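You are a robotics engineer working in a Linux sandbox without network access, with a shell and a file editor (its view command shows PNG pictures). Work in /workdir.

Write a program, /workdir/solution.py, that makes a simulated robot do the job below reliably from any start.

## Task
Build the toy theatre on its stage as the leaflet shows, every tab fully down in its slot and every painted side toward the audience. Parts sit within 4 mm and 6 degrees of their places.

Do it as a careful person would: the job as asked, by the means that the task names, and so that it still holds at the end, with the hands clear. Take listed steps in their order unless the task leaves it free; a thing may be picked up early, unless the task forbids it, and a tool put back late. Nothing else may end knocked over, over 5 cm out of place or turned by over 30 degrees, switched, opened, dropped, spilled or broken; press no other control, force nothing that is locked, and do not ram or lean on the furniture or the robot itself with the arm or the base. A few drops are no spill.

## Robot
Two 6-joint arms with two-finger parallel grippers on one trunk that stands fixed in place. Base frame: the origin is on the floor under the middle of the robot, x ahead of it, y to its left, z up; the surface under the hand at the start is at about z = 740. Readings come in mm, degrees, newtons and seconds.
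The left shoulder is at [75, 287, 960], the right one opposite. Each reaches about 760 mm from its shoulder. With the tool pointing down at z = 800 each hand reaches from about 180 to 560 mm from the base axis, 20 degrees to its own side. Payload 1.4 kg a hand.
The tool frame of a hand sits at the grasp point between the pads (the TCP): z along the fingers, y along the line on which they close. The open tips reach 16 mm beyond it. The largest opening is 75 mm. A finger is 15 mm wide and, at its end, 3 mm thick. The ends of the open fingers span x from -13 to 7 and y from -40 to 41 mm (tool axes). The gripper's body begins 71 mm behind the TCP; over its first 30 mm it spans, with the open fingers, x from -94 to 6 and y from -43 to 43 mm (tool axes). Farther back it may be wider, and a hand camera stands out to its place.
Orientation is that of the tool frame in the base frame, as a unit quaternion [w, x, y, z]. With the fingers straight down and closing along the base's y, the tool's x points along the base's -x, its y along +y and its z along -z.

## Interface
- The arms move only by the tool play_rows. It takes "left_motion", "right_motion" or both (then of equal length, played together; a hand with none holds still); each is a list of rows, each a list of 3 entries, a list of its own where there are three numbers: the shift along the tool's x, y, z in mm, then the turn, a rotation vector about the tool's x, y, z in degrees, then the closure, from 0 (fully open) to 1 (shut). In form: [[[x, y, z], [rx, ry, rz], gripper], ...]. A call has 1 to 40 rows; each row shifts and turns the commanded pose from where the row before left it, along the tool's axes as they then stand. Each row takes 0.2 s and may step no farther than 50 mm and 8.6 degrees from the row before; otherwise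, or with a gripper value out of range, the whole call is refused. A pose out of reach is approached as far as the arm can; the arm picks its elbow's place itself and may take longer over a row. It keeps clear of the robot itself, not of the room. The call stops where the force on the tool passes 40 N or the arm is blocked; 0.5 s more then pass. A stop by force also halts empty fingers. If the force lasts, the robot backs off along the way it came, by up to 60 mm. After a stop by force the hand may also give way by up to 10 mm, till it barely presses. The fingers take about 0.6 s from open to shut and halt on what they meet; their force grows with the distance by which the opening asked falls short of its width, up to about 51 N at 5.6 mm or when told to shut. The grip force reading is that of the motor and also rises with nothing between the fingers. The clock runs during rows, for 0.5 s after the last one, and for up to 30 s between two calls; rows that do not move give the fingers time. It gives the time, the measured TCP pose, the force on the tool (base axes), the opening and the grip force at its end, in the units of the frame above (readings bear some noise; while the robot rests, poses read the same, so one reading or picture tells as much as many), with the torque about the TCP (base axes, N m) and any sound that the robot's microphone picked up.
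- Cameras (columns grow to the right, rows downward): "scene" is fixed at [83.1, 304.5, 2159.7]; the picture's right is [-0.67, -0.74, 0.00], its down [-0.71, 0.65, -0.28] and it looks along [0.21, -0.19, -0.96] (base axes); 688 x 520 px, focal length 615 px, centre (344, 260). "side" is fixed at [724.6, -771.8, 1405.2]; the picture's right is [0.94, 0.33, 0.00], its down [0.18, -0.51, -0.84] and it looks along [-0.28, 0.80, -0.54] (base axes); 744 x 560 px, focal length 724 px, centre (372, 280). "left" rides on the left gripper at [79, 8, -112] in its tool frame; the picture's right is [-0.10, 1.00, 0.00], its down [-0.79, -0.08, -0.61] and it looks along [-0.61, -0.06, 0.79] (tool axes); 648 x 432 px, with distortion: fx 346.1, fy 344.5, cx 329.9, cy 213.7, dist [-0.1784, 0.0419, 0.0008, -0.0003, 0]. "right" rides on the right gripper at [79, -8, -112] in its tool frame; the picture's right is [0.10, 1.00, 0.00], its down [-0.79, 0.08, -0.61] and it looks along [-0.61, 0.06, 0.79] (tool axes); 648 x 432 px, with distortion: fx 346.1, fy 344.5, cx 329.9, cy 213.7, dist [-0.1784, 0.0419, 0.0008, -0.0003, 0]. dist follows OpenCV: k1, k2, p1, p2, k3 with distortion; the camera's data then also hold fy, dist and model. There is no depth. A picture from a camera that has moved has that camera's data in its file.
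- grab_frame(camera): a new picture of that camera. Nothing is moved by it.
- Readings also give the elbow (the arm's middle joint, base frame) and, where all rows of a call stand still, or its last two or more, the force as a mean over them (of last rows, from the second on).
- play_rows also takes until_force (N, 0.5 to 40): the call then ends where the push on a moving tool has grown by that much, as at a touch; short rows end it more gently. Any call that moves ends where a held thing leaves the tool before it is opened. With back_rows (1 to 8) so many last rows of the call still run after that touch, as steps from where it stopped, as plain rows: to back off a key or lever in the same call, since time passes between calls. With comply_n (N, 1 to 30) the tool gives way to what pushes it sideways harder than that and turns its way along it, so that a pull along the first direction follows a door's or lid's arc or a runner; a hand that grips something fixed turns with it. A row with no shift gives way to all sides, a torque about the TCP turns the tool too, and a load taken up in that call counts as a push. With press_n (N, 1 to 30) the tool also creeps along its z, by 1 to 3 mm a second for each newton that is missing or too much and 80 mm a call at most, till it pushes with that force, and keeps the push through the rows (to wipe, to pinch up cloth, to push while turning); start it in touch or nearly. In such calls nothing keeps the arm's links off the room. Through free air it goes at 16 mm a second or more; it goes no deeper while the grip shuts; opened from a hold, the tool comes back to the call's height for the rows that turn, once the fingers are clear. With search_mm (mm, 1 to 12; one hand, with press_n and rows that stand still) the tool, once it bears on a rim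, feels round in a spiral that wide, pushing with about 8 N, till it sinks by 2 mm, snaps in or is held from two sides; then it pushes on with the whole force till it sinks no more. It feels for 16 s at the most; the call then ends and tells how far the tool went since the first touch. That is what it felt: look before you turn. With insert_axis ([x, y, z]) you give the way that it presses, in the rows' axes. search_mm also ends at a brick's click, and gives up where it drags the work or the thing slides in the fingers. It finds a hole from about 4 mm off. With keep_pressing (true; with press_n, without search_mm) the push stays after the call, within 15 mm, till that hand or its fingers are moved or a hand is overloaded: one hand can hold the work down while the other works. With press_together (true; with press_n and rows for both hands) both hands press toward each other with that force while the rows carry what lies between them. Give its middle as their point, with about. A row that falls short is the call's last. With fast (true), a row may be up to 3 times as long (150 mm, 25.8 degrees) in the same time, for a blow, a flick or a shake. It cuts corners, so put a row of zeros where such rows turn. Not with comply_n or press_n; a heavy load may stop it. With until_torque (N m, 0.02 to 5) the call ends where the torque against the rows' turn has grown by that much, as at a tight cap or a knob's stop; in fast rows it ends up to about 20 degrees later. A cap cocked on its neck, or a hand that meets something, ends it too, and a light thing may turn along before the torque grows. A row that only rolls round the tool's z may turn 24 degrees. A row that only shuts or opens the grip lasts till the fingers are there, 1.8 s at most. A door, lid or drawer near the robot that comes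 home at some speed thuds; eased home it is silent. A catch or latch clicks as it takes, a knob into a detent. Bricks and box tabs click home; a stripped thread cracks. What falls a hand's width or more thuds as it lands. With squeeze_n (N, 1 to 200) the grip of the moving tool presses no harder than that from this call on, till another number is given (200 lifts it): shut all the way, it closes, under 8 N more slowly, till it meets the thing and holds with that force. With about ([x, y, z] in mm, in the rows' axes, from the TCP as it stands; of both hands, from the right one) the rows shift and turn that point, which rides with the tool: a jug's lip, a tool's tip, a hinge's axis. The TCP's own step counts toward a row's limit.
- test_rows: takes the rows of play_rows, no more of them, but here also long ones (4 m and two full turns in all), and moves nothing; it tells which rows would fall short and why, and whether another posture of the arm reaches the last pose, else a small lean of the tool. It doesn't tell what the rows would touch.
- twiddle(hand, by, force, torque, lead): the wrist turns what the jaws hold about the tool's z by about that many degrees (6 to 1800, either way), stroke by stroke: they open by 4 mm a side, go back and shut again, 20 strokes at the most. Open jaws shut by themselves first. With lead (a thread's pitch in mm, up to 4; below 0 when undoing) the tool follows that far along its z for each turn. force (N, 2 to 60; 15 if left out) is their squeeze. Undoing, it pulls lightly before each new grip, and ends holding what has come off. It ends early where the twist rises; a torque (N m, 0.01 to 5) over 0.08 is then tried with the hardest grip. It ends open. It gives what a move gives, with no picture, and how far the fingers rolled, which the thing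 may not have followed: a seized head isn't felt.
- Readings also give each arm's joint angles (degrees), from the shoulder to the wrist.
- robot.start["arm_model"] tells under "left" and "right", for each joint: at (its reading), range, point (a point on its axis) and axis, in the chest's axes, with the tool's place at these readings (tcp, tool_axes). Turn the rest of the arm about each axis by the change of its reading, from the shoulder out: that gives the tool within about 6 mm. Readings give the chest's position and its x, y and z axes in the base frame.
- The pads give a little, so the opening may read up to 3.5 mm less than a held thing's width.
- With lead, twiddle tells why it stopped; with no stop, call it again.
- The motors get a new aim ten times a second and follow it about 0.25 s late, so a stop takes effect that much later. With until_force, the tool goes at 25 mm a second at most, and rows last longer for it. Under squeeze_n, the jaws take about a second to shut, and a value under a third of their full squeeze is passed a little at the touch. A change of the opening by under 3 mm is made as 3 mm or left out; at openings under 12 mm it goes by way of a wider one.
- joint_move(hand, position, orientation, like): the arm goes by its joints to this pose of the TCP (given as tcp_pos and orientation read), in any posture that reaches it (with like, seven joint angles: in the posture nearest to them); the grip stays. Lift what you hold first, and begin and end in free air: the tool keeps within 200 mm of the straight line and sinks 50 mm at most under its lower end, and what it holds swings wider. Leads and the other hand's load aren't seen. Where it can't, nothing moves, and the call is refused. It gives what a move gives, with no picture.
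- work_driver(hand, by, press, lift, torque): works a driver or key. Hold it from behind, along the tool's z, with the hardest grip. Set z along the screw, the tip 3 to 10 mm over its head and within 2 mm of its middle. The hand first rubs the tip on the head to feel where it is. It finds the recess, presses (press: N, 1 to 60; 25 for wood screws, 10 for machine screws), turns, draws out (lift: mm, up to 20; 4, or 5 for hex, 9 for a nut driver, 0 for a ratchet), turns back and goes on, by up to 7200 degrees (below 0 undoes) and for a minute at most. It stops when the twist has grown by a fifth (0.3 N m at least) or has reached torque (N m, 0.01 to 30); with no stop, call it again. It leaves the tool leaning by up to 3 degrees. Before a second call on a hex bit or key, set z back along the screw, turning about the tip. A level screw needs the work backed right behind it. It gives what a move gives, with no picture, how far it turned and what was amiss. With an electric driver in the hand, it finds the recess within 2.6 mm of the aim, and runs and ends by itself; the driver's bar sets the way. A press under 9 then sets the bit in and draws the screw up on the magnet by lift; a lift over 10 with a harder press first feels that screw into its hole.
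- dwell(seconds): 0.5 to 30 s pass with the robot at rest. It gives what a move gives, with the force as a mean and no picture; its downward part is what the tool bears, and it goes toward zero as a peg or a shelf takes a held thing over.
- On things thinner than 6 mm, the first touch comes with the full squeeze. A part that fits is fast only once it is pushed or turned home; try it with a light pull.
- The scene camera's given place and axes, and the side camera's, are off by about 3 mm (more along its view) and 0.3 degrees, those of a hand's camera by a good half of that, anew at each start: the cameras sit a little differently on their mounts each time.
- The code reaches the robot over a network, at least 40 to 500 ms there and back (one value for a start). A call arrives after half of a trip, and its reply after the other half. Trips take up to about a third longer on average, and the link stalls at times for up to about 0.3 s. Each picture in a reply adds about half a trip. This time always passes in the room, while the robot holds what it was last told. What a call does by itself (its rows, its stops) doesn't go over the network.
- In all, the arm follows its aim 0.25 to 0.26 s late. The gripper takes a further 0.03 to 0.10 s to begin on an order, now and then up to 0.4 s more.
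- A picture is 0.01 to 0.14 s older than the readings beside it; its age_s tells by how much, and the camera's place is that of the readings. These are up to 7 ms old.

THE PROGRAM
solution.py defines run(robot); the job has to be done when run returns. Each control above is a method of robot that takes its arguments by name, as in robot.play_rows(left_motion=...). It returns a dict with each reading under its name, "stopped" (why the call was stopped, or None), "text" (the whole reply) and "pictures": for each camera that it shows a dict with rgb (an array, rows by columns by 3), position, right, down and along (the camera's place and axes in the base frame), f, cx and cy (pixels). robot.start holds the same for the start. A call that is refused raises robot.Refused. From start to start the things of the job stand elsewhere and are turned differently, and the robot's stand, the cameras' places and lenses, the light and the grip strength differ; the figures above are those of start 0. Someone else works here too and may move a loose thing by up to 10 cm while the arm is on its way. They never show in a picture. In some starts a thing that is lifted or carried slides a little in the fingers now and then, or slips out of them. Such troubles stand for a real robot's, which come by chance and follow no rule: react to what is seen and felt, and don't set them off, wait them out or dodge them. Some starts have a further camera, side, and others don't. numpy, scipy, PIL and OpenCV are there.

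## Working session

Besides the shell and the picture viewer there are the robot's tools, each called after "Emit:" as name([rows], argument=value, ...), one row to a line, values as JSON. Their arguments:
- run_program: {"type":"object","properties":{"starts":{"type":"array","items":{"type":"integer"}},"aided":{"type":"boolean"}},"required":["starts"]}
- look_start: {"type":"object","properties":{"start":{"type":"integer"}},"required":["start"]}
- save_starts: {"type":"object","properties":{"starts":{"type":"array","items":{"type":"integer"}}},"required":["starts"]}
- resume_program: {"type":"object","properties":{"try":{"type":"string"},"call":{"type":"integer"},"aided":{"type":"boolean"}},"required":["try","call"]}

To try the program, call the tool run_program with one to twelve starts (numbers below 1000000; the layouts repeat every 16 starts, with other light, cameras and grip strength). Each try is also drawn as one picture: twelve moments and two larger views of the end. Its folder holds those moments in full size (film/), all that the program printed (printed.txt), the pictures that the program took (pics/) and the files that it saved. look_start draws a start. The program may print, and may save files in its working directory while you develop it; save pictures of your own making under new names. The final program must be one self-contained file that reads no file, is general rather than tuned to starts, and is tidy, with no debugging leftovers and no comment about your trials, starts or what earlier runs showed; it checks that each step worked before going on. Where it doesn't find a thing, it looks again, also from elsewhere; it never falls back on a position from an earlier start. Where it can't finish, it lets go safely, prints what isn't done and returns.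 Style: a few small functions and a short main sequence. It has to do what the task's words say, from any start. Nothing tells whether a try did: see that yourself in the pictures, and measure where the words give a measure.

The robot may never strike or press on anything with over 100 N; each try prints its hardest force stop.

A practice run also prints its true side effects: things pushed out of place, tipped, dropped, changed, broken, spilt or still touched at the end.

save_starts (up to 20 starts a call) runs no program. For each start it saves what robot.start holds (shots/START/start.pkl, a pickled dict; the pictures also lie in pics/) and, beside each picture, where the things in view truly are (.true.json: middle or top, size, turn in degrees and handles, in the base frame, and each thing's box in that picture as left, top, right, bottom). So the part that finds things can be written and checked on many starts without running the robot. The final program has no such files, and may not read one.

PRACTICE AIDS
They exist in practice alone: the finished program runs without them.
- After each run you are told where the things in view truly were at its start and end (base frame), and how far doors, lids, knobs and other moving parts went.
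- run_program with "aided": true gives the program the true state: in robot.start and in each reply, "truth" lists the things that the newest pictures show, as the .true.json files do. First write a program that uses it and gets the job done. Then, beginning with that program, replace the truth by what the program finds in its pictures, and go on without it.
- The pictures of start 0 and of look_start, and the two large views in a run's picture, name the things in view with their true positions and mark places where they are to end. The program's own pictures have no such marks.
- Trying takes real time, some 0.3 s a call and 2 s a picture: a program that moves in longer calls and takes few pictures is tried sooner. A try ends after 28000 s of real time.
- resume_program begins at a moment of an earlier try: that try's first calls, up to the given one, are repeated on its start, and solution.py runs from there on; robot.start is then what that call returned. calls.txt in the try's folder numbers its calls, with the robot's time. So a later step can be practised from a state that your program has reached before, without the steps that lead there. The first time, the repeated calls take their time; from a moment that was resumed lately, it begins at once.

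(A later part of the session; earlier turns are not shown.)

```bash
cd /workdir; cat src/e_arm.py src/f_cell.py
```

```text
# ---------------------------------------------------------------- moving an arm

FRICTION = np.array([0.25, 0.7, 0.55, 0.35, 0.35, 0.45])   # by how much each joint trails its command


class Arm:
    """One arm. Its joint angles and poses are the true ones as far as known: readings plus offsets."""

    def __init__(self, robot, name, side):
        self.robot, self.name, self.side = robot, name, side
        self.limits = np.array(robot.start["arm_model"][name]["range"], float)[JOINTS]
        self.offsets, self.trim, self.way, self.eye = np.zeros(6), np.zeros(6), np.zeros(6), None
        self.read(robot.start)
        self.command, self.asked, self.aim, self.landings, self.stance = self.reading, self.opening, None, 0, None
        self.eye = inv(self.reading) @ camera_pose(robot.start["pictures"][name])

    def read(self, reply):
        """Takes the joint angles from a reply, refined by the tool's position, which is given more finely."""
        q = np.array(reply[self.name + "_joint angles"])[JOINTS]
        at = links(q, self.side)[-1][:3, 3]
        J = np.array([links(q + 0.1 * step, self.side)[-1][:3, 3] - at for step in np.eye(6)]).T / 0.1
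        self.motors = q + np.linalg.pinv(J, 0.02) @ (reply[self.name + "_tcp_pos"] - at)
        self.opening = reply[self.name + "_grip_width"]
        self.adjust(self.offsets, self.eye)

    def adjust(self, offsets, eye):
        self.offsets, self.eye = offsets, eye
        self.q = self.motors + offsets
        self.pose, self.reading = links(self.q, self.side)[-1], links(self.motors, self.side)[-1]

    def spheres(self):
        return arm_spheres(self.q, self.side, self.opening)

    def solve(self, T, spare=2.0):
        """Joint angles for a tool pose, or None if it isn't within reach with so much to spare."""
        q, slack = joints(T, self.side)
        room = np.minimum(q - self.offsets - self.limits[:, 0], self.limits[:, 1] - q + self.offsets).min()
        return q if slack > spare and room > 2 + spare / 3 and slack < 390 else None

    def need(self, T):
        q = self.solve(T, 0.5)
        if q is None:
            raise Trouble("a place is out of reach")
        return q

    def play(self, commands, **options):
        """Commands these joint angles, one to a row; returns why the arm stopped early, if it did."""
        rows, T = [], self.command
        for q in commands:
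            goal = links(np.clip(q - self.offsets, self.limits[:, 0] + 0.5, self.limits[:, 1] - 0.5), self.side)[-1]
            move = twist(inv(T) @ goal)
            count = int(max(norm(move[:3]) / 48, norm(move[3:]) / 8.3)) + 1
            for left in range(count, 0, -1):
                step = twist(inv(T) @ goal) / left
                rows.append([step[:3].tolist(), step[3:].tolist(), float(np.clip(1 - self.asked / OPENING, 0, 1))])
                T = T @ pose(step[:3], step[3:])
        for first in range(0, len(rows), 40):
            reply = self.robot.play_rows(**{self.name + "_motion": rows[first:first + 40]}, **options)
            self.read(reply)
            reason = reply["stopped"] or next((key for key in reply if "out of reach" in key), None)
            if reason:
                self.command = self.reading
                return reason
        self.command = T

    def follow(self, path, **options):
        """Runs along joint angles, commanding each joint ahead by its friction."""
        commands, previous = [], self.q
        for q in path:
            self.way = np.clip(self.way + (q - previous) / 0.15, -1, 1)
            commands.append(q + self.way * FRICTION)
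            previous = q
        return self.play(commands, **options)

    def line(self, start, end, step):
        """Joint angles along a straight line between tool poses."""
        move = twist(inv(start) @ end)
        count = int(max(norm(move[:3]), 4 * norm(move[3:])) / step) + 1
        return [self.need(start @ pose(move[:3] * i / count, move[3:] * i / count)) for i in range(1, count + 1)]

    def glide(self, T, step=8):
        return self.follow(self.line(self.pose, T, step))

    def settle(self, T):
        """Comes down on a pose with every joint sliding, so that friction leaves an error that can be learnt."""
        q, above = self.need(T), self.need(raised(T, 10))
        again = self.aim is not None and norm(self.aim[0][:3, 3] - T[:3, 3]) < 25
        self.landings = self.landings + 1 if again else 0
        self.trim = self.trim if again else self.trim / 2
        self.way = self.aim[1] if again else np.where(np.abs(q - above) > 0.05, np.sign(q - above), 1)
        lead = FRICTION + self.trim
        self.play([above + self.way * (self.trim - FRICTION - 0.5)] * 3 + [
            above + (q - above) * t + self.way * (lead - max(0, 0.5 - 0.8 * t)) for t in (0.25, 0.5, 0.75, 1)])
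        self.trim = np.clip(self.trim - self.way * (self.q - q) / min(1.2 + self.landings, 3.5), -2.5, 2.5)
        self.aim = T, self.way, np.where(np.abs(q - above) > 0.3, FRICTION + self.trim, lead)

    def sink(self, depth):
        """Goes on down from where the arm last settled."""
        T, way, lead = self.aim
        self.aim = raised(T, -depth), way, lead
        return self.play([q + way * lead for q in self.line(T, self.aim[0], 3.5)])

    def rub(self, radius):
        """Goes round in a small circle, pressing down lightly."""
        centre = raised(self.aim[0], max(0, self.pose[2, 3] - self.aim[0][2, 3] - 5))
        circle = [pose((radius * np.cos(a), radius * np.sin(a), 0)) @ centre for a in np.arange(11) * np.pi / 4]
        self.follow([self.need(T) for T in circle + [centre]])

    def shove(self, T, distance):
        """Goes along x from a pose against a steady load, leading each joint by as much as it has lagged."""
        lead = np.zeros(6)
        for x in [*np.linspace(0, distance, int(abs(distance) / 4) + 2), distance, distance]:
            q = self.need(pose((x, 0, 0)) @ T)
            if self.play([q + lead]):
                break
            lead = np.clip(lead + 0.7 * (q - self.q), -9, 9)
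        self.glide(pose((-6 * np.sign(distance), 0, 0)) @ self.pose, 3)

    def grip(self, opening):
        self.asked = opening
        row = [[0, 0, 0], [0, 0, 0], float(np.clip(1 - opening / OPENING, 0, 1))]
        self.read(self.robot.play_rows(**{self.name + "_motion": [row] * 3}))


# ---------------------------------------------------------------- both arms among the things

BOARD_SPREAD, FLAT_SPREAD = (5, 5, 5, 1, 1, 1.5), (8, 8, 0.5, 0.1, 0.1, 3)
BOARD_SEARCHES = [pose_grid((6, 6, 5, 0, 0, 0), (1, 1, 1, 1, 1, 1)), pose_grid((16, 16, 4, 0, 0, 3), (2, 2, 4, 1, 1, 1)),
                  pose_grid((50, 50, 0, 0, 0, 8), (2, 2, 1, 1, 1, 2))]
LEVERS = (8, 8, 7, 4, 3, 2)   # mm by which a degree of each joint may move the hand


def stretch(start, end):
    return np.linspace(start, end, int(np.abs(end - start) @ LEVERS / 22) + 2)[1:]


def eye_pose(position, target, roll):
    """A hand camera's pose that shows the target in the part of the picture that the fingers leave free."""
    along = unit(np.subtract(target, position))
    right = unit(np.cross((0, 0, 1), along))
    T = pose(position)
    T[:3, :3] = np.c_[right, np.cross(along, right), along]
    return T @ turn_z(roll) @ turn_x(-17)


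class Cell:
    """The robot and the kit: looking, and getting about without touching anything."""

    def __init__(self, robot):
        self.robot, self.kit, self.scene_error, self.random = robot, Kit(), pose(), np.random.default_rng(0)
        self.arms = {1: Arm(robot, "left", 1), -1: Arm(robot, "right", -1)}

    def view(self, arm=None):
        name = arm.name if arm else "scene"
        picture = self.robot.grab_frame(camera=name)["pictures"][name]
        spheres = np.vstack([each.spheres() for each in self.arms.values()])
        camera = arm.pose @ arm.eye if arm else self.scene_error @ camera_pose(picture)
        return View(picture, camera, self.kit.things + STAND, spheres)

    def locate(self, view, thing, spread=BOARD_SPREAD):
        """Finds a board, or the beam, anew near where it was, if the view can show enough of it."""
        if view.edges(thing)[:, 10].sum() > 50:
            thing.place = thing.place if thing.parent else levelled(thing.place, thing.first[2, 3])
            return find([view], thing, spread, BOARD_SEARCHES, 30, 0.85)

    def anchor(self, view, thing):
        """Corrects the view's own pose by a board, if it can show enough of that."""
        known, fit = thing.place, self.locate(view, thing)
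        view.pose, view.spheres = known @ inv(thing.place) @ view.pose, moved(known @ inv(thing.place), view.spheres)
        thing.place = known
        return fit

    def held(self, arm):
        return next((thing for thing in self.kit.things if thing.parent is arm), None)

    def bulk(self, arm, q, opening, load=True):
        """The arm in this posture, with what it holds, as spheres."""
        spheres, part = arm_spheres(q, arm.side, opening), self.held(arm)
        return np.vstack([spheres, dots(part, links(q, arm.side)[-1] @ part.place)]) if part and load else spheres

    def gap(self, spheres, without):
        return min(thing.distance(spheres) for thing in self.kit.things + self.kit.room if thing is not without)

    def apart(self, arm, spheres):
        """How far these spheres of one arm are from the other arm."""
        other = self.arms[-arm.side]
        return between(*[each[(each[:, 3] > 0) | (np.arange(len(each)) % 4 == 0)]
                         for each in (spheres, self.bulk(other, other.q, other.opening))])

    def clearance(self, arm, q, opening, load=True):
        spheres = self.bulk(arm, q, opening, load)
        return min(40, self.gap(spheres, self.held(arm)), self.apart(arm, spheres) - 15, fold_room(q, arm.side))

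    def lift(self, arm, T, opening):
        """Joint angles along the free way straight up from a tool pose."""
        way = []
        for height in range(0, 181, 15):
            q = arm.solve(raised(T, height), 0.5)
            if q is None or height and self.clearance(arm, q, opening, load=False) < 1:
                break
            way.append(q)
        return way

    def waypoints(self, arm, start, end):
        """Some postures above the work, near both ends of a move and between them."""
        poses = [pose(self.random.uniform((-200, -150, 0), (30, 150, 230))) @ links(start + share * (end - start), arm.side)[-1]
                 @ pose(turn=self.random.normal(0, 10, 3)) for share in self.random.choice((0, 0.3, 0.7, 1), 150)]
        return [q for q in map(arm.solve, poses + [home(arm.side)]) if q is not None]

    def route(self, arm, T, opening):
        """The shortest roomy way to a tool pose: straight up, across by the joints, and straight down; or None."""
        def blocked(i, j):
            for q in [nodes[j], *stretch(nodes[j], nodes[i])[::-4], *stretch(nodes[j], nodes[i])]:
                if q.tobytes() not in room:
                    room[q.tobytes()] = self.clearance(arm, q, opening)
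                if room[q.tobytes()] < least:
                    return True

        up, down = self.lift(arm, arm.pose, opening) or [arm.q], self.lift(arm, T, opening) or [arm.need(T)]
        nodes, room = np.array(up + self.waypoints(arm, up[0], down[0]) + down[::-1]), {}
        rails = [(i, i + 1) for i in [*range(len(up) - 1), *range(len(nodes) - len(down), len(nodes) - 1)]]
        levels = np.array([self.clearance(arm, q, opening) for q in nodes])
        for least, tries in ((22, 40), (12, 80), (4, 250)):
            lengths = (cdist(nodes * LEVERS, nodes * LEVERS) + 60) * np.outer(levels > least, levels > least)
            for i, j in rails:
                lengths[i, j] = 20
            for _ in range(tries):
                before, corners = dijkstra(lengths, indices=0, return_predecessors=True)[1], [len(nodes) - 1]
                while corners[0] > 0:
                    corners.insert(0, before[corners[0]])
                if corners[0] < 0:
                    break
                legs = list(zip(corners, corners[1:]))
                bad = next((leg for leg in legs if leg not in rails and blocked(*leg)), None)
                if bad is None:
                    return [q for i, j in legs for q in (
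                        [nodes[j]] if (i, j) in rails else [nodes[i], *stretch(nodes[i], nodes[j]), nodes[j]])]
                lengths[bad] = 0

    def travel(self, arm, T, opening=None):
        """Takes an arm to a tool pose; an idle other arm makes room where it has to."""
        other = self.arms[-arm.side]
        arm.asked = arm.asked if opening is None else opening
        width = max(arm.asked, arm.opening)
        if not self.held(other) and self.apart(arm, self.bulk(arm, arm.need(T), width)) < 60:
            self.withdraw(other)
        path = self.route(arm, T, width)
        if path is None and not self.held(other) and self.withdraw(other):
            path = self.route(arm, T, width)
        self.go(arm, path)

    def go(self, arm, path):
        stop = arm.follow(path + path[-1:]) if path else "there is no free way"
        if stop:
            raise Trouble(stop)

    def withdraw(self, arm):
        """Takes an arm home; tells whether it had to move."""
        away = norm(arm.pose[:3, 3] - home(arm.side)[:3, 3]) > 40
        if away:
            self.go(arm, self.route(arm, home(arm.side), arm.opening))
        return away


def home(side):
    return pose((270, 400 * side, 1020), (0, -10, 0)) @ DOWN
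```

```bash
cd /workdir; cat src/g_survey.py src/h_plan.py
```

```text
# ---------------------------------------------------------------- finding the kit, and the arms' own errors

# x, y, z of the tool over the stage's middle, and its sideways tilt, pitch and roll
SURVEY = [(-70, 60, 210, 0, -10, 0), (-50, 70, 190, 10, 0, -90), (-20, 20, 150, 40, 0, -90), (-90, 40, 110, 5, 0, -90),
          (-60, -20, 150, 10, 0, 80), (-150, 110, 150, 15, -25, -20), (-110, 280, 200, 0, -5, 0),
          (-60, 330, 190, 0, 0, -90)]


def clear_view(cell):
    """Takes both hands up and out to their sides."""
    for arm in sorted(cell.arms.values(), key=lambda arm: -arm.side * arm.pose[1, 3]):
        goal = home(arm.side)
        up = [q for q in (arm.solve(raised(arm.pose, h)) for h in np.arange(0, 1020 - arm.pose[2, 3], 20)) if q is not None]
        start = up[-1] if up else arm.q
        arm.follow(up + list(np.linspace(start, arm.need(goal), int(np.abs(start - arm.need(goal)).max() / 4) + 2)))
        x, y, z, w = Rotation.from_matrix(goal[:3, :3]).as_quat()
        arm.read(cell.robot.joint_move(hand=arm.name, position=goal[:3, 3].tolist(), orientation=[w, x, y, z]))
        arm.command = goal


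def find_stage(cell):
    kit = cell.kit
    for _ in range(3):
        view = cell.view()
        kit.lay_out(pose((450, 0, STAGE_TOP)))
        kit.stage.place = search([view], kit.stage, pose_grid((170, 260, 0, 0, 0, 8), (4, 4, 1, 1, 1, 2)), 1.5)[0]
        fit = Fit([view], kit.stage, FLAT_SPREAD)
        if fit.share > 0.5:
            return kit.lay_out(levelled(kit.stage.place, STAGE_TOP))
    raise Trouble("the stage is not seen")


def sighting(cell, arm, thing):
    """The arm's joint readings and its camera's pose as seen from a board, or None."""
    view, known = cell.view(arm), thing.place
    pivot = inv(known) @ view.pose
    thing.place = search([view], thing, pivot @ pose_grid((0, 0, 0, 9, 9, 6), (1, 1, 1, 0.5, 0.5, 1.5)) @ inv(pivot), 2)[0]
    Fit([view], thing, (20, 20, 20, 5, 5, 5))
    fit = Fit([view], thing, (20, 20, 20, 5, 5, 5))
    seen, thing.place = known @ inv(thing.place) @ view.pose, known
    return (arm, arm.motors, inv(cell.kit.stage.place) @ seen) if fit.count > 80 and fit.share > 0.7 else None


def survey_pose(cell, arm, x, y, z, tilt, pitch, roll):
    """A tool pose over the arm's own side of the kit, drawn back till it is within reach."""
    T = cell.kit.stage.place @ pose((x, y * arm.side, z)) @ turn_x(-tilt * arm.side) @ turn_y(pitch) @ turn_z(roll * arm.side)
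    for back in range(0, 170, 20):
        q = arm.solve(pose((-back, 0, 0)) @ T @ DOWN, 20)
        if q is not None and cell.clearance(arm, q, 20) > 30:
            return pose((-back, 0, 0)) @ T @ DOWN


def calibrate(cell):
    """Looks at the boards from several postures, and works out the joints' offsets and the cameras' places."""
    kit, sightings = cell.kit, []
    stage, eyes = kit.stage.place, {side: arm.eye for side, arm in cell.arms.items()}

    def stage_at(x):
        return turn_z(x[4]) @ stage @ pose(x[:3], (0, 0, x[3]))

    def errors_of(arm, x):
        own = x[5:17] if arm.side > 0 else x[17:]
        return own[:6], pose(own[6:9], own[9:]) @ eyes[arm.side]

    def misfit(x):
        misses = [x / np.r_[6, 6, 4, 0.5, 2, np.tile([2.5] * 6 + [1.6] * 3 + [0.2] * 3, 2)]]
        for arm, q, seen in sightings:
            offsets, eye = errors_of(arm, x)
            miss = twist(inv(stage_at(x) @ seen) @ links(q + offsets, arm.side)[-1] @ eye) / (1, 1, 1, 0.2, 0.2, 0.2)
            misses.append(miss / (1 + miss @ miss / 30) ** 0.25)
        return np.concatenate(misses)

    for side, arm in cell.arms.items():
        for numbers in SURVEY:
            T = survey_pose(cell, arm, *numbers)
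            if T is not None:
                cell.travel(arm, T, 20)
                sightings += filter(None, [sighting(cell, arm, kit.racks[side] if numbers[1] > 200 else kit.stage)])
                found = least_squares(misfit, np.zeros(29)).x
                for each in cell.arms.values():
                    each.adjust(*errors_of(each, found))
                kit.lay_out(stage_at(found))
        if sum(each is arm for each, _, _ in sightings) < 3:
            raise Trouble("a hand camera does not find the stage")
        cell.withdraw(arm)
    cell.scene_error = kit.stage.place @ inv(stage)


def spot_beam(kit, view):
    """Finds the lying beam in the scene picture as a red bar."""
    grid = kit.stage.first @ pose((-120, 0, 5)) @ pose_grid((180, 400, 0, 0, 0, 45), (4, 8, 1, 1, 1, 3))
    probes = [(x, y, -0.5 if x else 1) for x in (-26, 0, 26) for y in range(-120, 121, 20)] + [(0, 146, -1), (0, -146, -1)]
    scores = 0
    for x, y, weight in probes:
        red, green, blue = view.colours(grid[:, :3, :3] @ (x, y, 0) + grid[:, :3, 3])
        scores += weight * np.clip((red - 2 * green + blue) / (red + green + blue), 0, 0.25)
    if scores.max() < 0.7:
        raise Trouble("the beam is not seen")
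    kit.lay_beam(kit.lying(grid[scores.argmax()]))


def overview(cell):
    """With the hands out of the way, finds again in the scene picture what lies loose."""
    for arm in cell.arms.values():
        if not cell.held(arm):
            cell.withdraw(arm)
    view = cell.view()
    if cell.kit.beam.parent is None:
        spot_beam(cell.kit, view)
    for thing in cell.kit.boards:
        cell.locate(view, thing, FLAT_SPREAD)


def beam_evidence(view, T):
    """How well a view bears out a pose of the beam: swags on the upper half of its front, a dark slot on top."""
    camera, evidence = apply(inv(T), view.pose[:3, 3]), 0
    if unit(camera - (-11, 0, 12))[0] < -0.25:
        upper, lower = [view.colours(apply(T, [(-11, y, z) for y in range(-100, 101)])) for z in (15, 5.5)]
        evidence += np.log(upper[1]).std() - np.log(lower[1]).std() - 0.05
    if unit(camera - (0, 0, 24))[2] > 0.25:
        slot, beside = [view.colours(apply(T, [(0, y + at, 24) for y in range(-10, 11)])) for at in (0, 40)]
        evidence += min(np.log(beside[0].mean() / slot[0].mean()), 0.6) - 0.2
    return evidence


def read_beam(cell, view):
    """Fits the beam to a view as lying on each of its faces, either way round; tells whether one of these is borne out."""
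    beam, best, spot = cell.kit.beam, 0.06, cell.kit.beam.place
    found = None
    for roll, facing in itertools.product((0, 90, 180, 270), (0, 180)):
        cell.kit.lay_beam(spot @ beam.middle @ turn_y(roll) @ turn_z(facing) @ inv(beam.middle))
        with contextlib.suppress(Trouble):
            if cell.locate(view, beam) and beam_evidence(view, beam.place) > best:
                best, found = beam_evidence(view, beam.place), beam.first
    cell.kit.lay_beam(spot if found is None else found)
    return found is not None


def inspect_beam(cell):
    """Looks at the lying beam from near, to tell which of its faces is which."""
    def worth(view):
        way = unit(view.pose[:3, 3] - centre)
        side = np.sign(way[0]) * 11.0
        points = [centre + unit(beam.place[:3, 1]) * y + (side, 0, z) for y in range(-110, 111, 20) for z in (-8, 11)]
        labels = view.lookup(view.render(), view.project(apply(inv(view.pose), points)))
        return np.mean((labels - 1) // 10 == view.things.index(beam)) ** 2 * min(1, 2.5 * norm(np.cross(way, beam.place[:3, 1])[2]))

    beam = cell.kit.beam
    centre, arm = (beam.place @ beam.middle)[:3, 3], cell.arms[1 if beam.place[1, 3] > 0 else -1]
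    for azimuths in ((0, 30, -30), (180, 150, 210)):
        posts = viewpoints(cell, arm, centre, (280, 340, 400), azimuths, (55, 68), (0, 90, -90, 45, -45))
        if take_post(cell, arm, posts, worth) > 0.5 and read_beam(cell, cell.view(arm)):
            return
        cell.withdraw(arm)
    raise Trouble("neither the beam's slot nor its pattern is seen")


def survey(cell):
    clear_view(cell)
    find_stage(cell)
    calibrate(cell)
    overview(cell)
    inspect_beam(cell)


# ---------------------------------------------------------------- choosing grips and viewpoints

PINCH = pose((-1, 0, 5))   # the middle of the pads, in the tool's frame


def outlook(cell, arm, T):
    """How many edge samples of the nearest board the hand's own camera has in its picture."""
    thing = min(cell.kit.boards, key=lambda thing: norm(thing.pose[:3, 3] - T[:3, 3]))
    x, y, z = apply(inv(T @ arm.eye) @ thing.pose, thing.samples[thing.samples[:, 2] > -0.1, :3]).T
    return ((np.abs(x) < z) & (y > -0.62 * z) & (y < 0.2 * z)).sum()


def exits(part, G):
    """Tool poses in the part's frame, nearest first, to which the open hand can slide off it from this grip."""
    fingers, found = hand_spheres(0), []
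    for angle in (0, 30, -30, 60, -60):
        way = apply(turn_y(angle), (0, 0, -1))
        away = (G @ pose(way * distance) for distance in range(20, 151, 10))
        found += itertools.islice((E for E in away if part.distance(moved(part.pose @ E, fingers)) > 13), 1)
    return sorted(found, key=lambda E: norm((E - G)[:3, 3]) - 0.5 * (part.pose @ E)[2, 3])


class Stance:
    """How well (cost) a hand fits at a part in some place, how wide it may open there, and where it comes and goes."""

    def __init__(self, cell, arm, part, place, G):
        def room(q):
            spheres = arm_spheres(q, arm.side, self.opening)
            return min(cell.gap(spheres, part), between(spheres, part.parent.spheres()) - 8 if offered else np.inf)

        self.arm, self.grip, self.cost, T = arm, G, np.inf, place @ G
        offered = isinstance(part.parent, Arm) and np.allclose(place, part.pose)
        postures = [arm.solve(T, 8), arm.solve(raised(T, 15), 5), arm.solve(raised(T, 36), 1)]
        if any(q is None or fold_room(q, arm.side) < 10 for q in postures):
            return
        for extra in (26, 18, 12, 7):
            self.opening = part.thickness + extra
            gap = min(map(room, postures))
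            if gap > 1.5 + extra / 10:
                break
        else:
            return
        for self.exit in exits(part, G):
            way = [arm.solve(place @ E, 3) for E in (self.exit, (self.exit + G) / 2)]
            if all(q is not None and room(q) > min(gap, 5) for q in way):
                slack, seen = joints(raised(T, 20), arm.side)[1], outlook(cell, arm, raised(T, 20))
                self.cost = 40 / extra + 8 / min(gap, 8) + 100 / slack + 300 / (seen + 20) + norm((self.exit - G)[:3, 3]) / 50
                return


def grips(part, holds):
    """Tool poses in the part's frame that take it by its faces at these holds, each with a cost."""
    found = []
    for hold, facing, tilt in itertools.product(holds, (90, -90), range(-80, 81, 10)):
        G = hold @ turn_x(tilt) @ turn_z(facing) @ DOWN @ inv(PINCH)
        if part.distance(moved(part.pose @ G, HAND_BODY)) > 8:
            found.append((G, (tilt / 35) ** 2 + abs(hold[1, 3]) / 25))
    return sorted(found, key=lambda grip: grip[1])


def lean(part):
    """How a hand leans, in the part's frame, to get past the robot's shelf; the closing fingers then tip the part."""
    pinch = pose((part.pose @ part.middle)[:3, 3] + (0, 0, 5))
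    angle = 0 if part.parent else np.clip(0.65 * (232 - pinch[0, 3]), 0, 25)
    return inv(part.pose) @ raised(pinch, angle / 3.3) @ turn_y(angle) @ inv(pinch) @ part.pose


def best_grip(cell, part, start, end, holds=None, arms=None):
    """The least cost at which one hand takes a part from one pose to another, and its stances at both."""
    least, best, tip = np.inf, None, lean(part) if np.allclose(start, part.pose) else pose()
    arms = arms or [arm for arm in cell.arms.values() if arm is not part.parent]
    for (G, cost), arm in itertools.product(grips(part, holds or part.holds), arms):
        if cost < least - 9 and all(arm.solve(T @ G, 8) is not None for T in (start @ tip, end)):
            stances = Stance(cell, arm, part, start, tip @ G), Stance(cell, arm, part, end, G)
            cost += sum(stance.cost for stance in stances) - arm.side * (end @ G)[1, 0]
            if cost < least:
                least, best = cost, stances
    return least, best


def free_slots(kit, part):
    for holder in kit.boards:
        for slot, thickness, length in holder.slots:
            taken = any(thing.parent is holder and norm(thing.place[:2, 3] - slot[:2, 3]) < 10 for thing in kit.things)
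            if thickness == part.tab[0] and length >= part.tab[1] and not taken:
                yield holder, slot


def next_move(cell, part):
    """Cost, seat and stances for taking a part to its goal, or to a free slot from which another grip can go on."""
    seat = cell.kit.goal(part)
    goal = seat[0].pose @ seat[1]
    cost, stances = best_grip(cell, part, part.pose, goal)
    best = cost, seat, stances
    for holder, slot in free_slots(cell.kit, part) if cost > 21 else ():
        cost, stances = best_grip(cell, part, part.pose, holder.pose @ slot)
        if cost < best[0] - 9:
            cost += best_grip(cell, part, holder.pose @ slot, goal)[0] + 8 * (holder is not cell.kit.stage)
            best = min(best, (cost, (holder, slot), stances), key=lambda move: move[0])
    return best


def viewpoints(cell, arm, target, distances, azimuths, elevations, rolls):
    """Free tool poses from which an arm's camera looks at a point; azimuths go from the front to the arm's side."""
    for distance, azimuth, elevation in itertools.product(distances, azimuths, elevations):
        way = apply(turn_z(-azimuth * arm.side) @ turn_y(elevation), (-distance, 0, 0))
        for roll in rolls:
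            T = eye_pose(target + way, target, roll * arm.side) @ inv(arm.eye)
            q = arm.solve(T, 10)
            if q is not None and cell.clearance(arm, q, arm.opening) > 25:
                yield T
                break


def take_post(cell, arm, posts, worth):
    """Takes a hand to the one of these poses whose view is worth most, unless its present view will do; tells the worth."""
    def rating(q):
        view.pose = links(q, arm.side)[-1] @ arm.eye
        view.spheres = np.vstack([arm_spheres(q, arm.side, arm.opening), cell.arms[-arm.side].spheres()])
        return worth(view)

    view = View(cell.robot.start["pictures"][arm.name], pose(), cell.kit.things + STAND, None)
    if rating(arm.q) < 0.8:
        ranked = sorted(posts, key=lambda T: np.abs(arm.need(T) - arm.q).sum() / 3000 - rating(arm.need(T)))
        path = next(filter(None, (cell.route(arm, T, arm.opening) for T in ranked[:6])), None)
        if path:
            cell.go(arm, path)
    return rating(arm.q)


def post_watcher(cell, watcher, part, base):
    """Takes the idle hand to where its camera sees the held part and the board under it."""
    def worth(view):
        own, ground = view.edges(part), view.edges(base)
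        upright, low = np.abs(own[:, 5]) > 0.5, own[:, 2] < part.low[2] + 45
        way = apply(inv(part.pose), view.pose[:3, 3])
        seen = min((upright & low).sum() * part.spacing / 48, (~upright).sum() * part.spacing / 60, ground[:, 10].sum() / 120, 1)
        return seen * min(1, 270 / norm(way)) * min(1, 1.4 * abs(unit(way)[0]))

    target = apply(part.pose, (0, 0, 5 + part.high[2] / 4))
    take_post(cell, watcher, viewpoints(cell, watcher, target, (210, 270, 340, 420), (-40, -15, 10, 30, 50, 65, 85),
                                        (15, 30, 45), (0, 35, -35)), worth)
```

```bash
cd /workdir; cat src/i_work.py src/j_move.py src/k_main.py; cat src/build.sh build.sh 2>/dev/null; cat mk.py; cat tail0.py; cat tail1.py; cat dbgtail.py
```

```text
# ---------------------------------------------------------------- taking and setting parts

IN_HAND, IN_SLOT = (1.5, 0.4, 1.5, 0.3, 1.5, 0.4), (1, 1, 1.5, 1, 1, 1)
HAND_SEARCHES = [pose_grid((9, 0, 9, 0, 10, 0), (1, 1, 1, 1, 1, 1)), pose_grid((21, 0, 21, 0, 30, 0), (1.5, 1, 1.5, 1, 1, 1))]
SLOT_SEARCHES = [pose_grid((1, 1, 0, 0, 4, 0), (0.5, 1, 1, 1, 0.25, 1)), raised(pose_grid((0, 3, 6, 20, 3, 0), (1, 1, 1, 1, 0.5, 1)), 6)]
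NUDGES = [(0, 0), (0, 0), (1.2, 0), (-1.2, 0), (0, 1.2), (0, -1.2), (2.2, 0), (-2.2, 0)]


def approach(cell, part, stance):
    """Puts the open fingers on both sides of a part, after a look from just off it."""
    arm = stance.arm
    for _ in range(3):
        believed = part.pose
        cell.travel(arm, believed @ stance.exit, stance.opening)
        cell.locate(cell.view(arm), part.base)
        if norm(((part.pose - believed) @ stance.grip)[:3, 3]) < 9:
            arm.glide(raised(part.pose @ stance.grip, 12))
            return arm.settle(part.pose @ stance.grip)
    raise Trouble("the hand does not come to lie over it")


def leave(stance):
    """Opens the fingers and slides them off a part."""
    stance.arm.grip(stance.opening)
    stance.arm.glide(stance.arm.pose @ inv(stance.grip) @ stance.exit, 6)


def pick(cell, part, stances):
    """Takes a part up, or over from the other hand."""
    arm, pinch, giver = stances[0].arm, stances[1].grip @ PINCH, part.parent
    approach(cell, part, stances[0])
    arm.grip(0)
    if not gripped(arm, part):
        leave(stances[0])
        raise Trouble("the fingers have missed it")
    x, _, z, _, turn, _ = twist(inv(arm.pose @ PINCH) @ part.pose @ pinch)
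    part.put(arm, PINCH @ pose((x, 0, z), (0, turn, 0)) @ inv(pinch), pinch)
    arm.stance = stances[1]
    if isinstance(giver, Arm):
        leave(giver.stance)
        cell.withdraw(giver)
    else:
        arm.glide(raised(arm.pose, TAB + 12), 4)
    check_hold(arm, part)


def gripped(arm, part):
    return 0.4 * part.thickness < arm.opening < part.thickness + 2


def check_hold(arm, part):
    if not gripped(arm, part):
        raise Trouble("it has left the fingers")


def both_views(cell, arm, holder):
    """A picture from each hand; the first places the holder's board, and the board places the second."""
    own, other = cell.view(arm), cell.view(cell.arms[-arm.side])
    views = [view for view, place in ((own, cell.locate), (other, cell.anchor)) if place(view, holder.base)]
    if holder.parent:
        find(views, holder, IN_SLOT, SLOT_SEARCHES, 12)
    return views


def watch(cell, arm, part, holder):
    """Measures a held part, which can only have slid in the plane of the pads, and the holder under it."""
    check_hold(arm, part)
    views = both_views(cell, arm, holder)
    x, _, z, _, turn, _ = twist(inv(PINCH) @ part.place @ part.pivot)
    part.place = PINCH @ pose((x, 0, z), (0, turn, 0)) @ inv(part.pivot)
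    find(views, part, IN_HAND, HAND_SEARCHES, 12, 0.9)


def tab_error(part, seat):
    """How far the ends of the part's tab lie beside where they belong, and how high the part is above its seat."""
    ends = np.array([(0, part.tab[1] / 2, -TAB), (0, -part.tab[1] / 2, -TAB)])
    off = apply(inv(seat) @ part.pose, ends) - ends
    return np.abs(off[:, :2]).max(), off[:, 2].max()


def insert(cell, arm, part, holder, slot):
    """Lines a held part up over its slot and lowers it; where it stays on the rim, tries again a little aside."""
    def seat():
        return holder.pose @ slot @ pose((*nudge, 0))

    def tool(height):
        return raised(seat(), part.depth + height) @ inv(part.place)

    nudge = 0, 0
    cell.travel(arm, tool(22))
    post_watcher(cell, cell.arms[-arm.side], part, holder.base)
    arm.settle(tool(12))
    watch(cell, arm, part, holder)
    for nudge in NUDGES:
        for allowed in (0.8, 0.9, 1.0, 1.2):
            for _ in range(5):
                arm.settle(tool(4))
                if tab_error(part, seat())[0] < allowed - 0.1:
                    break
            watch(cell, arm, part, holder)
            miss, height = tab_error(part, seat())
            if miss < allowed:
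                break
        arm.sink(height - part.depth + 8)
        for radius in (1.5, 2.5):
            if tab_error(part, seat())[1] > part.depth - 5.5:
                arm.rub(radius)
        if tab_error(part, seat())[1] < part.depth - 2.5:
            arm.sink(part.depth - 3)
        height = tab_error(part, seat())[1]
        if height < 3.2:
            return
        arm.glide(raised(arm.pose, part.depth + 10 - height), 4)
    raise Trouble("it does not go into its place")


def release(cell, arm, part, holder, slot):
    """Lets go of a part and measures how it sits."""
    part.put(holder, slot)
    leave(arm.stance)
    find(both_views(cell, arm, holder), part, IN_SLOT, SLOT_SEARCHES, 12)


def seated(kit, part):
    holder, slot = kit.goal(part)
    off = np.abs(twist(inv(slot) @ part.place))
    return part.parent is holder and off[:3].max() < 3 and off[3:].max() < 4.5


def set_part(cell, part):
    for _ in range(5):
        if seated(cell.kit, part):
            return
        if not isinstance(part.parent, Arm) or part.seat is None:
            cost, part.seat, stances = next_move(cell, part)
            if cost == np.inf:
                raise Trouble("no grip reaches both its place and its goal")
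            pick(cell, part, stances)
        arm = part.parent
        insert(cell, arm, part, *part.seat)
        release(cell, arm, part, *part.seat)
    raise Trouble("it does not sit fully down")


# ---------------------------------------------------------------- the beam

def lay_down(cell, arm, part, spot):
    cell.travel(arm, raised(spot, 25) @ inv(part.place))
    arm.settle(raised(spot, 6) @ inv(part.place))
    arm.sink(12)
    check_hold(arm, part)
    cell.kit.lay_beam(spot)
    leave(arm.stance)


def park_beam(cell, beam):
    """Lays the beam across the middle of a rack, rather not with its pattern turned away."""
    least, best = np.inf, None
    for (side, rack), turn in itertools.product(cell.kit.racks.items(), (0, 180)):
        spot = cell.kit.lying(rack.place @ pose((0, 12 * side, 0), (0, 0, turn)))
        if cell.gap(dots(beam, raised(spot, 20)), beam) > 10:
            cost, stances = best_grip(cell, beam, beam.pose, spot)
            if cost - 10 * spot[0, 0] < least:
                least, best = cost - 10 * spot[0, 0], (stances, spot)
    if best is None:
        raise Trouble("the beam cannot be laid on a rack")
    pick(cell, beam, best[0])
    lay_down(cell, beam.parent, beam, best[1])


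def taking_over(cell, part, T, stance):
    """What it would cost the other hand to take a part to its goal from the hand that holds it at this pose."""
    arm, (holder, slot) = stance.arm, cell.kit.goal(part)
    before = [(each, dict(vars(each))) for each in (arm, part)]
    arm.pose, arm.q, arm.opening = T @ stance.grip, arm.need(T @ stance.grip), part.thickness
    part.put(arm, inv(stance.grip))
    cost = best_grip(cell, part, part.pose, holder.pose @ slot)[0]
    for each, values in before:
        vars(each).update(values)
    return cost


def offer_beam(cell, beam):
    """Takes up the beam that isn't upright, off its middle, and holds it out with its top toward the other hand."""
    least, best = np.inf, None
    for side, tilt, turn, x, y in itertools.product((1, -1), (45, 80), (90, -90), (340, 400), (75, -75)):
        meeting = pose((x, 0, 1030)) @ turn_x(-side * tilt) @ turn_z(turn) @ pose(turn=twist(beam.pose)[3:]) @ inv(beam.middle)
        if meeting[2, 2] > -0.3 and side * meeting[1, 2] < -0.5:
            holds = [hold @ pose((0, y, 0)) for hold in beam.holds[::3]]
            cost, stances = best_grip(cell, beam, beam.pose, meeting, holds, [cell.arms[side]])
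            cost += taking_over(cell, beam, meeting, stances[1]) if stances else 0
            if cost < least:
                least, best = cost, (stances, meeting)
    if best is None:
        raise Trouble("the beam cannot be passed from hand to hand")
    pick(cell, beam, best[0])
    cell.travel(beam.parent, best[1] @ inv(beam.place))


def set_beam(cell, beam):
    if beam.parent is None:
        overview(cell)
        inspect_beam(cell)
        beam.seat = None
        if beam.place[2, 2] < 0.5:
            offer_beam(cell, beam)
        elif next_move(cell, beam)[0] == np.inf:
            park_beam(cell, beam)
    set_part(cell, beam)


# ---------------------------------------------------------------- bringing far boards within reach

NEAR = {"stage": 432, "left rack": 398, "right rack": 420}   # x of a board's middle at which all its slots are in reach


def pull_near(cell, handle, *needed):
    """Where needed parts are out of reach, pulls a board nearer, with a finger behind a part that stands in it."""
    thing, beam = handle.parent, cell.kit.beam
    if thing.place[0, 3] < NEAR[thing.name] + 8 or all(next_move(cell, part)[0] < 26 for part in needed):
        return
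    for _ in range(4):
        overview(cell)
        distance = thing.place[0, 3] - NEAR[thing.name]
        if distance < 8:
            return
        pulled, points = pose((-distance, 0, 0)), dots(beam, beam.place)
        swept = min(thing.distance(points + (x, 0, 0, 0)) for x in np.linspace(0, distance, 12))
        if swept < 6 and points[:, 2].min() < MAT_TOP + 8:
            park_beam(cell, beam)
        cost, stances = best_grip(cell, handle, handle.pose, pulled @ handle.pose, [pose((0, -handle.place[1, 3], 16))])
        if cost == np.inf:
            break
        approach(cell, handle, stances[0])
        stances[0].arm.shove(handle.pose @ stances[0].grip, -distance - (stances[0].opening - CARD) / 2)
        thing.place = pulled @ thing.place
        leave(stances[1])
    raise Trouble(f"the {thing.name} does not come within reach")


def push_back(cell, thing):
    """Pushes a board back toward where it stood, with shut fingertips on its front, beside its middle to steer it."""
    def tool():
        aside = 4 * twist(inv(thing.first) @ thing.place)[5]
        front = thing.place @ pose((thing.low[0] - 12, np.clip(aside, -40, 40), -7))
        return front @ turn_y(-pitch) @ turn_z(roll) @ DOWN @ pose((1, 0, -16))

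    def fits(T):
        q = arm.solve(T, 8)
        return q is not None and cell.gap(arm_spheres(q, arm.side, 0), None) > 4

    arm = cell.arms[1 if thing.place[1, 3] > 0 else -1]
    for _ in range(5):
        distance = min(thing.first[0, 3] - thing.place[0, 3], 50)
        if distance < 18:
            return
        for pitch, roll in itertools.product((20, 10, 30, 0, 40), (90, -90)):
            if fits(tool()) and fits(raised(tool(), 30)) and arm.solve(pose((distance + 12, 0, 0)) @ tool()) is not None:
                break
        else:
            break
        cell.travel(arm, raised(tool(), 30), 0)
        cell.locate(cell.view(arm), thing)
        arm.settle(tool())
        arm.shove(tool(), distance + 9)
        thing.place = pose((distance, 0, 0)) @ thing.place
        arm.glide(pose((-10, 0, 30)) @ arm.pose)
        cell.locate(cell.view(arm), thing)
    raise Trouble(f"the {thing.name} is not back in its place")


# ---------------------------------------------------------------- the job

STEPS = [(pull_near, "crest", "left curtain", "right curtain"), (pull_near, "wave", "backdrop"), (set_part, "bridge"),
         (set_part, "gondola"), (set_part, "wave"), (pull_near, "wave", "backdrop"), (set_part, "harlequin"),
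         (set_part, "lady"), (set_part, "clown"), (set_part, "doctor"), (set_part, "pink house"),
         (set_part, "orange house"), (set_part, "backdrop"), (set_part, "left curtain"), (set_part, "right curtain"),
         (set_part, "left column"), (set_part, "right column"), (set_beam, "beam"), (set_part, "crest")]


def attempt(cell, step, *things):
    """Does a step; after trouble, takes the free hands away, finds the kit again and tries anew."""
    for _ in range(2):
        try:
            return step(cell, *things)
        except Trouble as trouble:
            print(f"Trying again: {trouble}.")
            overview(cell)
    step(cell, *things)


def run(robot):
    cell = Cell(robot)
    survey(cell)
    for step, *names in STEPS:
        attempt(cell, step, *[cell.kit.parts[name] for name in names])
    for thing in cell.kit.boards:
        attempt(cell, push_back, thing)
    overview(cell)
#!/bin/sh
# usage: build.sh tail.py
cat src/[a-y]_*.py > core.py
[ -n "$1" ] && cat core.py "$1" > solution.py
exit 0
"""mk.py tail [state.pkl]: builds solution.py, with a saved state embedded for resume_program"""
import sys,base64,subprocess
s=open('dbgtail.py').read()
if len(sys.argv)>2:
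    s+='STATE=%r\n'%base64.b64encode(open(sys.argv[2],'rb').read()).decode()
    s+='''def resumed(robot):
    st=pickle.loads(base64.b64decode(STATE)); r=Counter(robot,st['call']); r.start=dict(robot.start); r.start.update(START)
    r.start['pictures']={k:dict(v,rgb=np.zeros((432,648,3),'u1')) for k,v in START['pictures'].items()}
    cell=Cell(r); restore(cell,st); D['cell']=cell; return cell
'''
    import pickle,json,glob,os,numpy as np
    d=os.path.dirname(sys.argv[2]); st=pickle.load(open('shots/%d/start.pkl'%(int(d.split('start')[1])%16),'rb'))
    keep={k:v for k,v in st.items() if k.startswith(('left_','right_','arm_model'))}
    keep['pictures']={n:{k:v for k,v in st['pictures'][n].items() if k!='rgb'} for n in ('left','right')}
    s+='START=pickle.loads(base64.b64decode(%r))\n'%base64.b64encode(pickle.dumps(keep)).decode()
open('tail.py','w').write(s+open(sys.argv[1]).read()); subprocess.run(['./build.sh','tail.py'])
def main(robot):
    cell=Cell(Counter(robot)); survey(cell)
    for step,*names in STEPS:
        try: attempt(cell,step,*[cell.kit.parts[n] for n in names])
        except Trouble as e:
            print('!FAILED',names[0],e)
            if any(cell.held(a) for a in cell.arms.values()): raise
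    for thing in cell.kit.boards: attempt(cell,push_back,thing)
    overview(cell)
def main(robot):
    cell=resumed(robot)
    for step,*names in STEPS[13:]: step(cell,*[cell.kit.parts[n] for n in names])

# ================= DEBUG
import pickle, time, traceback, base64, sys
np.set_printoptions(precision=1,suppress=True,linewidth=200)
_print=print; LOG=[]
def print(*a,**k):
    with open('log.txt','a') as f: _print(*a,file=f)
    t=' '.join(map(str,a))
    if t.lstrip().startswith(('!','done','Traceback','Not ')): LOG.append(t.strip()[-400:] if t.startswith('Trace') else t.strip()[:130])
class Counter:
    def __init__(s,r,n0=0): s._r=r; s.n=n0; s.start=r.start; s.Refused=r.Refused; s.t=0; s.pics=0; s.last=None
    def __getattr__(s,k):
        f=getattr(s._r,k)
        def g(**kw):
            r=f(**kw); s.n+=1; s.t=r.get('time',s.t); s.pics+=k=='grab_frame'; s.last=r
            if r.get('stopped'): print('   !stopped c%d'%s.n,k,r['stopped'][:120])
            for key in r:
                if 'out of reach' in key or 'sound' in key or 'heard' in key: print('   ! c%d'%s.n,key[:80],str(r[key])[:80])
            return r
        return g
def _overlay(view,bodies,scale=1.0,gain=1.3):
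    im=cv2.resize(np.clip(view.image*gain,0,255).astype('u1'),None,fx=scale,fy=scale,interpolation=cv2.INTER_CUBIC)[...,::-1].copy()
    for b in bodies:
        s=view.edges(b)
        if not len(s): continue
        T=inv(view.pose)@b.pose; m,n,ok=view.measure(T,s,2); p=view.project(apply(T,s[:,:3])); e=np.abs(((p-m)*n).sum(1))
        for (u,v),o,ee in zip(p,ok,e):
            cv2.circle(im,(int(((u+.5)*scale-.5)*16),int(((v+.5)*scale-.5)*16)),10,(0,255,0) if o and ee<.8 else (0,0,255) if o else (255,0,255),-1,cv2.LINE_AA,4)
    return im
T0=time.time(); D={'cell':None,'k':0,'pic':0}
ARMKEYS=('offsets','trim','way','eye','command','asked','motors','opening','aim','landings')
def state(cell):
    kit=cell.kit; idx=lambda p: None if p is None else ('arm',p.side) if isinstance(p,Arm) else ('thing',kit.things.index(p))
    return dict(call=cell.robot.n,things=[(idx(t.parent),t.place,t.first,t.pivot) for t in kit.things],scene_error=cell.scene_error,
        arms={s:{k:getattr(a,k) for k in ARMKEYS} for s,a in cell.arms.items()})
def restore(cell,st):
    kit=cell.kit; kit.lay_out(st['things'][0][2]); cell.scene_error=st['scene_error']
    for t,(par,place,first,pivot) in zip(kit.things,st['things']):
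        t.put(None if par is None else cell.arms[par[1]] if par[0]=='arm' else kit.things[par[1]],place,pivot); t.first=first
    for s,a in cell.arms.items():
        for k,v in st['arms'][s].items(): setattr(a,k,v)
        a.adjust(a.offsets,a.eye)
def save(tag):
    cell=D['cell']; pickle.dump(state(cell),open('st_%03d_%s.pkl'%(cell.robot.n,tag.replace(' ','_')),'wb'))
def wrap(name,after=None,before=None,cls=None):
    if not cls and name not in globals(): return
    f=getattr(cls,name) if cls else globals()[name]
    def g(*a,**k):
        if before: before(*a)
        r=f(*a,**k)
        if after: after(r,*a)
        return r
    g.__name__=name
    setattr(cls,name,g) if cls else globals().__setitem__(name,g)
    for i,s in enumerate(STEPS):
        if s[0] is f: STEPS[i]=(g,*s[1:])
_view=Cell.view
def view_(self,arm=None):
    D['cell']=self; v=_view(self,arm); D['pic']+=1; v.n=D['pic']
    pickle.dump((state(self),arm.name if arm else 'scene',v.pose),open('view_%03d.pkl'%v.n,'wb')); return v
Cell.view=view_
_find=find
def find(views,body,*a):
    p0=body.place; board=body in D['cell'].kit.boards
    try:
        fit=_find(views,body,*a)
        if board: print('       loc v%d %s n%d %.2f at%s'%(views[-1].n,body.name,fit.count,fit.share,twist(inv(body.first)@body.place)))
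        else: print('     fit v%d %s n%d %.2f d%s mv%s'%(views[-1].n,body.name[:8],fit.count,fit.share,np.round(fit.doubt[:3],2).tolist(),twist(inv(p0)@body.place)))
        return fit
    except Trouble:
        print('   !find failed v%d'%views[-1].n,body.name); raise
def stamp(): r=D['cell'].robot; return 't%.0f c%d p%d r%.0f'%(r.t,r.n,r.pics,time.time()-T0)
def gname(G): return 'pinch(%.0f,%.0f) z=(%.2f,%.2f,%.2f)'%(*apply(G,(-1,0,5))[1:],*G[:3,2])
wrap('set_part',before=lambda cell,part: (save(part.name),print('== %s %s'%(part.name,stamp()))))
wrap('pull_near',before=lambda cell,part,*a: (save('pull '+part.name),print('== pull %s %s'%(part.parent.name,stamp()))))
wrap('push_back',before=lambda cell,b: (save('push '+b.name),print('== push %s %s'%(b.name,stamp()))))
wrap('pick',before=lambda cell,part,st: print('   pick %s %s %s cost %.1f %s open %d'%(part.name,stamp(),st[0].arm.name,st[0].cost,gname(st[0].grip),st[0].opening)))
wrap('set_beam',before=lambda cell,part: save('setbeam'))
wrap('insert',before=lambda cell,arm,part,holder,slot: print('   insert',stamp(),holder.name,slot[:3,3]))
wrap('tab_error',after=lambda r,part,seat: print('       tab %.2f h %.1f'%r,twist(inv(seat)@part.pose@pose((0,0,-TAB)))))
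wrap('release',after=lambda r,cell,arm,part,holder,slot: print('   released',part.name,seated(cell.kit,part),twist(inv(slot)@part.place)))
wrap('grip',cls=Arm,after=lambda r,a,o: print('       grip',o,a.opening))
wrap("rub",cls=Arm,after=lambda r,a,o: print("       rub",o))
wrap('shove',cls=Arm,after=lambda r,a,T,d: print('       shove %.0f'%d,stamp(),(a.pose-T)[:3,3]))
wrap('sighting',after=lambda r,cell,arm,thing: r is None and print('   no sighting',arm.name,thing.name,D['pic']))
wrap('calibrate',after=lambda r,cell: (save('cal'),print('cal',stamp(),twist(cell.kit.stage.place),[a.offsets for a in cell.arms.values()])))
wrap('inspect_beam',after=lambda r,cell: print('beam',stamp(),twist(inv(cell.kit.stage.first)@cell.kit.beam.place)))
wrap('spot_beam',after=lambda r,kit,view: print('       spot',twist(inv(kit.stage.first)@kit.beam.place)))
_init=Trouble.__init__
def init_(self,*a): _init(self,*a); print('   !TROUBLE',*a,D['cell'] and stamp(),[f.name for f in traceback.extract_stack()[:-1] if len(f.name)>1][-5:])
Trouble.__init__=init_
_run=run
def run(robot):
    try: main(robot); print('done',stamp()); save('end')
    except Exception: print(traceback.format_exc())
    _print('\n'.join(LOG[:4]+LOG[4:][-4:]))
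def main(robot): _run(Counter(robot))
```

```bash
cd /workdir; ls -t *.py | head -20; ls runs/022_start42 | grep -v view_ | head -40; cat ld.py; cat sh.py; cat zoom.py
```

```text
t70.py
solution.py
t69.py
t68.py
t67.py
t66.py
t65.py
stats.py
t64.py
sh.py
core.py
tail.py
t63.py
tail0.py
fake.py
t62.py
dbgtail.py
t61.py
bench1.py
zoom.py
calls.txt
film
film.png
log.txt
pics
printed.txt
solution.py
st_043_cal.pkl
st_046_pull_crest.pkl
st_085_pull_wave.pkl
st_127_bridge.pkl
st_153_gondola.pkl
st_181_wave.pkl
st_207_pull_wave.pkl
st_262_harlequin.pkl
st_289_lady.pkl
st_310_clown.pkl
st_335_doctor.pkl
st_358_pink_house.pkl
st_385_orange_house.pkl
st_409_backdrop.pkl
st_435_left_curtain.pkl
st_464_right_curtain.pkl
st_492_left_column.pkl
st_533_right_column.pkl
st_559_setbeam.pkl
st_565_beam.pkl
st_597_crest.pkl
st_622_push_stage.pkl
st_669_push_left_rack.pkl
st_717_push_right_rack.pkl
st_765_end.pkl
from dbg import *
import glob,json,os,re,core
src=open('dbgtail.py').read(); exec(src[src.index('def restore'):src.index('def save')])
class R: pass
def rundir(k): return glob.glob("runs/%03d_*"%k if isinstance(k,int) else "runs/%03d_start%d"%k)[0]
def picture(f):
    pic=json.load(open(f[:-4]+'.json')); pic['rgb']=cv2.imread(f)[...,::-1].copy()
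    for a,b in (('f','focal_px'),('f','fx')):
        if a not in pic and b in pic: pic[a]=pic[b]
    return pic
def blank(k):
    r=R(); r.start=pickle.load(open('shots/%d/start.pkl'%(int(rundir(k).split('start')[1])%16),'rb')); return Cell(r)
def load(k,n):
    d=rundir(k); cell=blank(k)
    st,name,P=pickle.load(open(d+'/view_%03d.pkl'%n,'rb'))
    restore(cell,st)
    files=[f for f in sorted(glob.glob(d+'/pics/*.png'),key=lambda f:int(os.path.basename(f).split('_')[0])) if not os.path.basename(f).startswith('000')]
    files=files[len(files)-len(glob.glob(d+'/view_*.pkl')):]
    f=files[n-1]; assert name in f,(f,name)
    return cell,View(picture(f),P,cell.kit.things+STAND,np.vstack([a.spheres() for a in cell.arms.values()]))
"""sh.py run start thing views...: overlays"""
from ld import *
import sys
k=(int(sys.argv[1]),int(sys.argv[2])); names=sys.argv[3].split(','); ims=[]
for n in map(int,sys.argv[4:]):
    cell,v=load(k,n)
    bodies=[b for b in cell.kit.things if b.name in names]
    for b in cell.kit.boards:
        if b.name in names:
            try: cell.anchor(v,b)
            except Trouble: pass
    im=overlay(v,bodies,1.0,(60,40,782,520) if v.size[0]>800 else None,1.2); cv2.putText(im,str(n),(5,20),0,0.7,(0,255,255),2); ims.append(im)
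cv2.imwrite('v/sh.png',sheet(ims,2))
from ld import *
import sys
def zoom(v,part,half=45,scale=5,extra=[],at=(0,0,15)):
    c=v.project(apply(inv(v.pose)@part.pose,at)); c=np.clip(c,half,v.size-half-1).astype(int)
    return overlay(v,[part]+extra,scale,(c[0]-half,c[1]-half,c[0]+half,c[1]+half))
def pair(k,n,name,base='stage'):
    cell,other=load(k,n); _,own=load(k,n-1); own.things=cell.kit.things+STAND; part=cell.kit.parts[name]; st=[b for b in cell.kit.boards if b.name==base][0]
    cell.locate(own,st); cell.anchor(other,st); return cell,own,other,part
```

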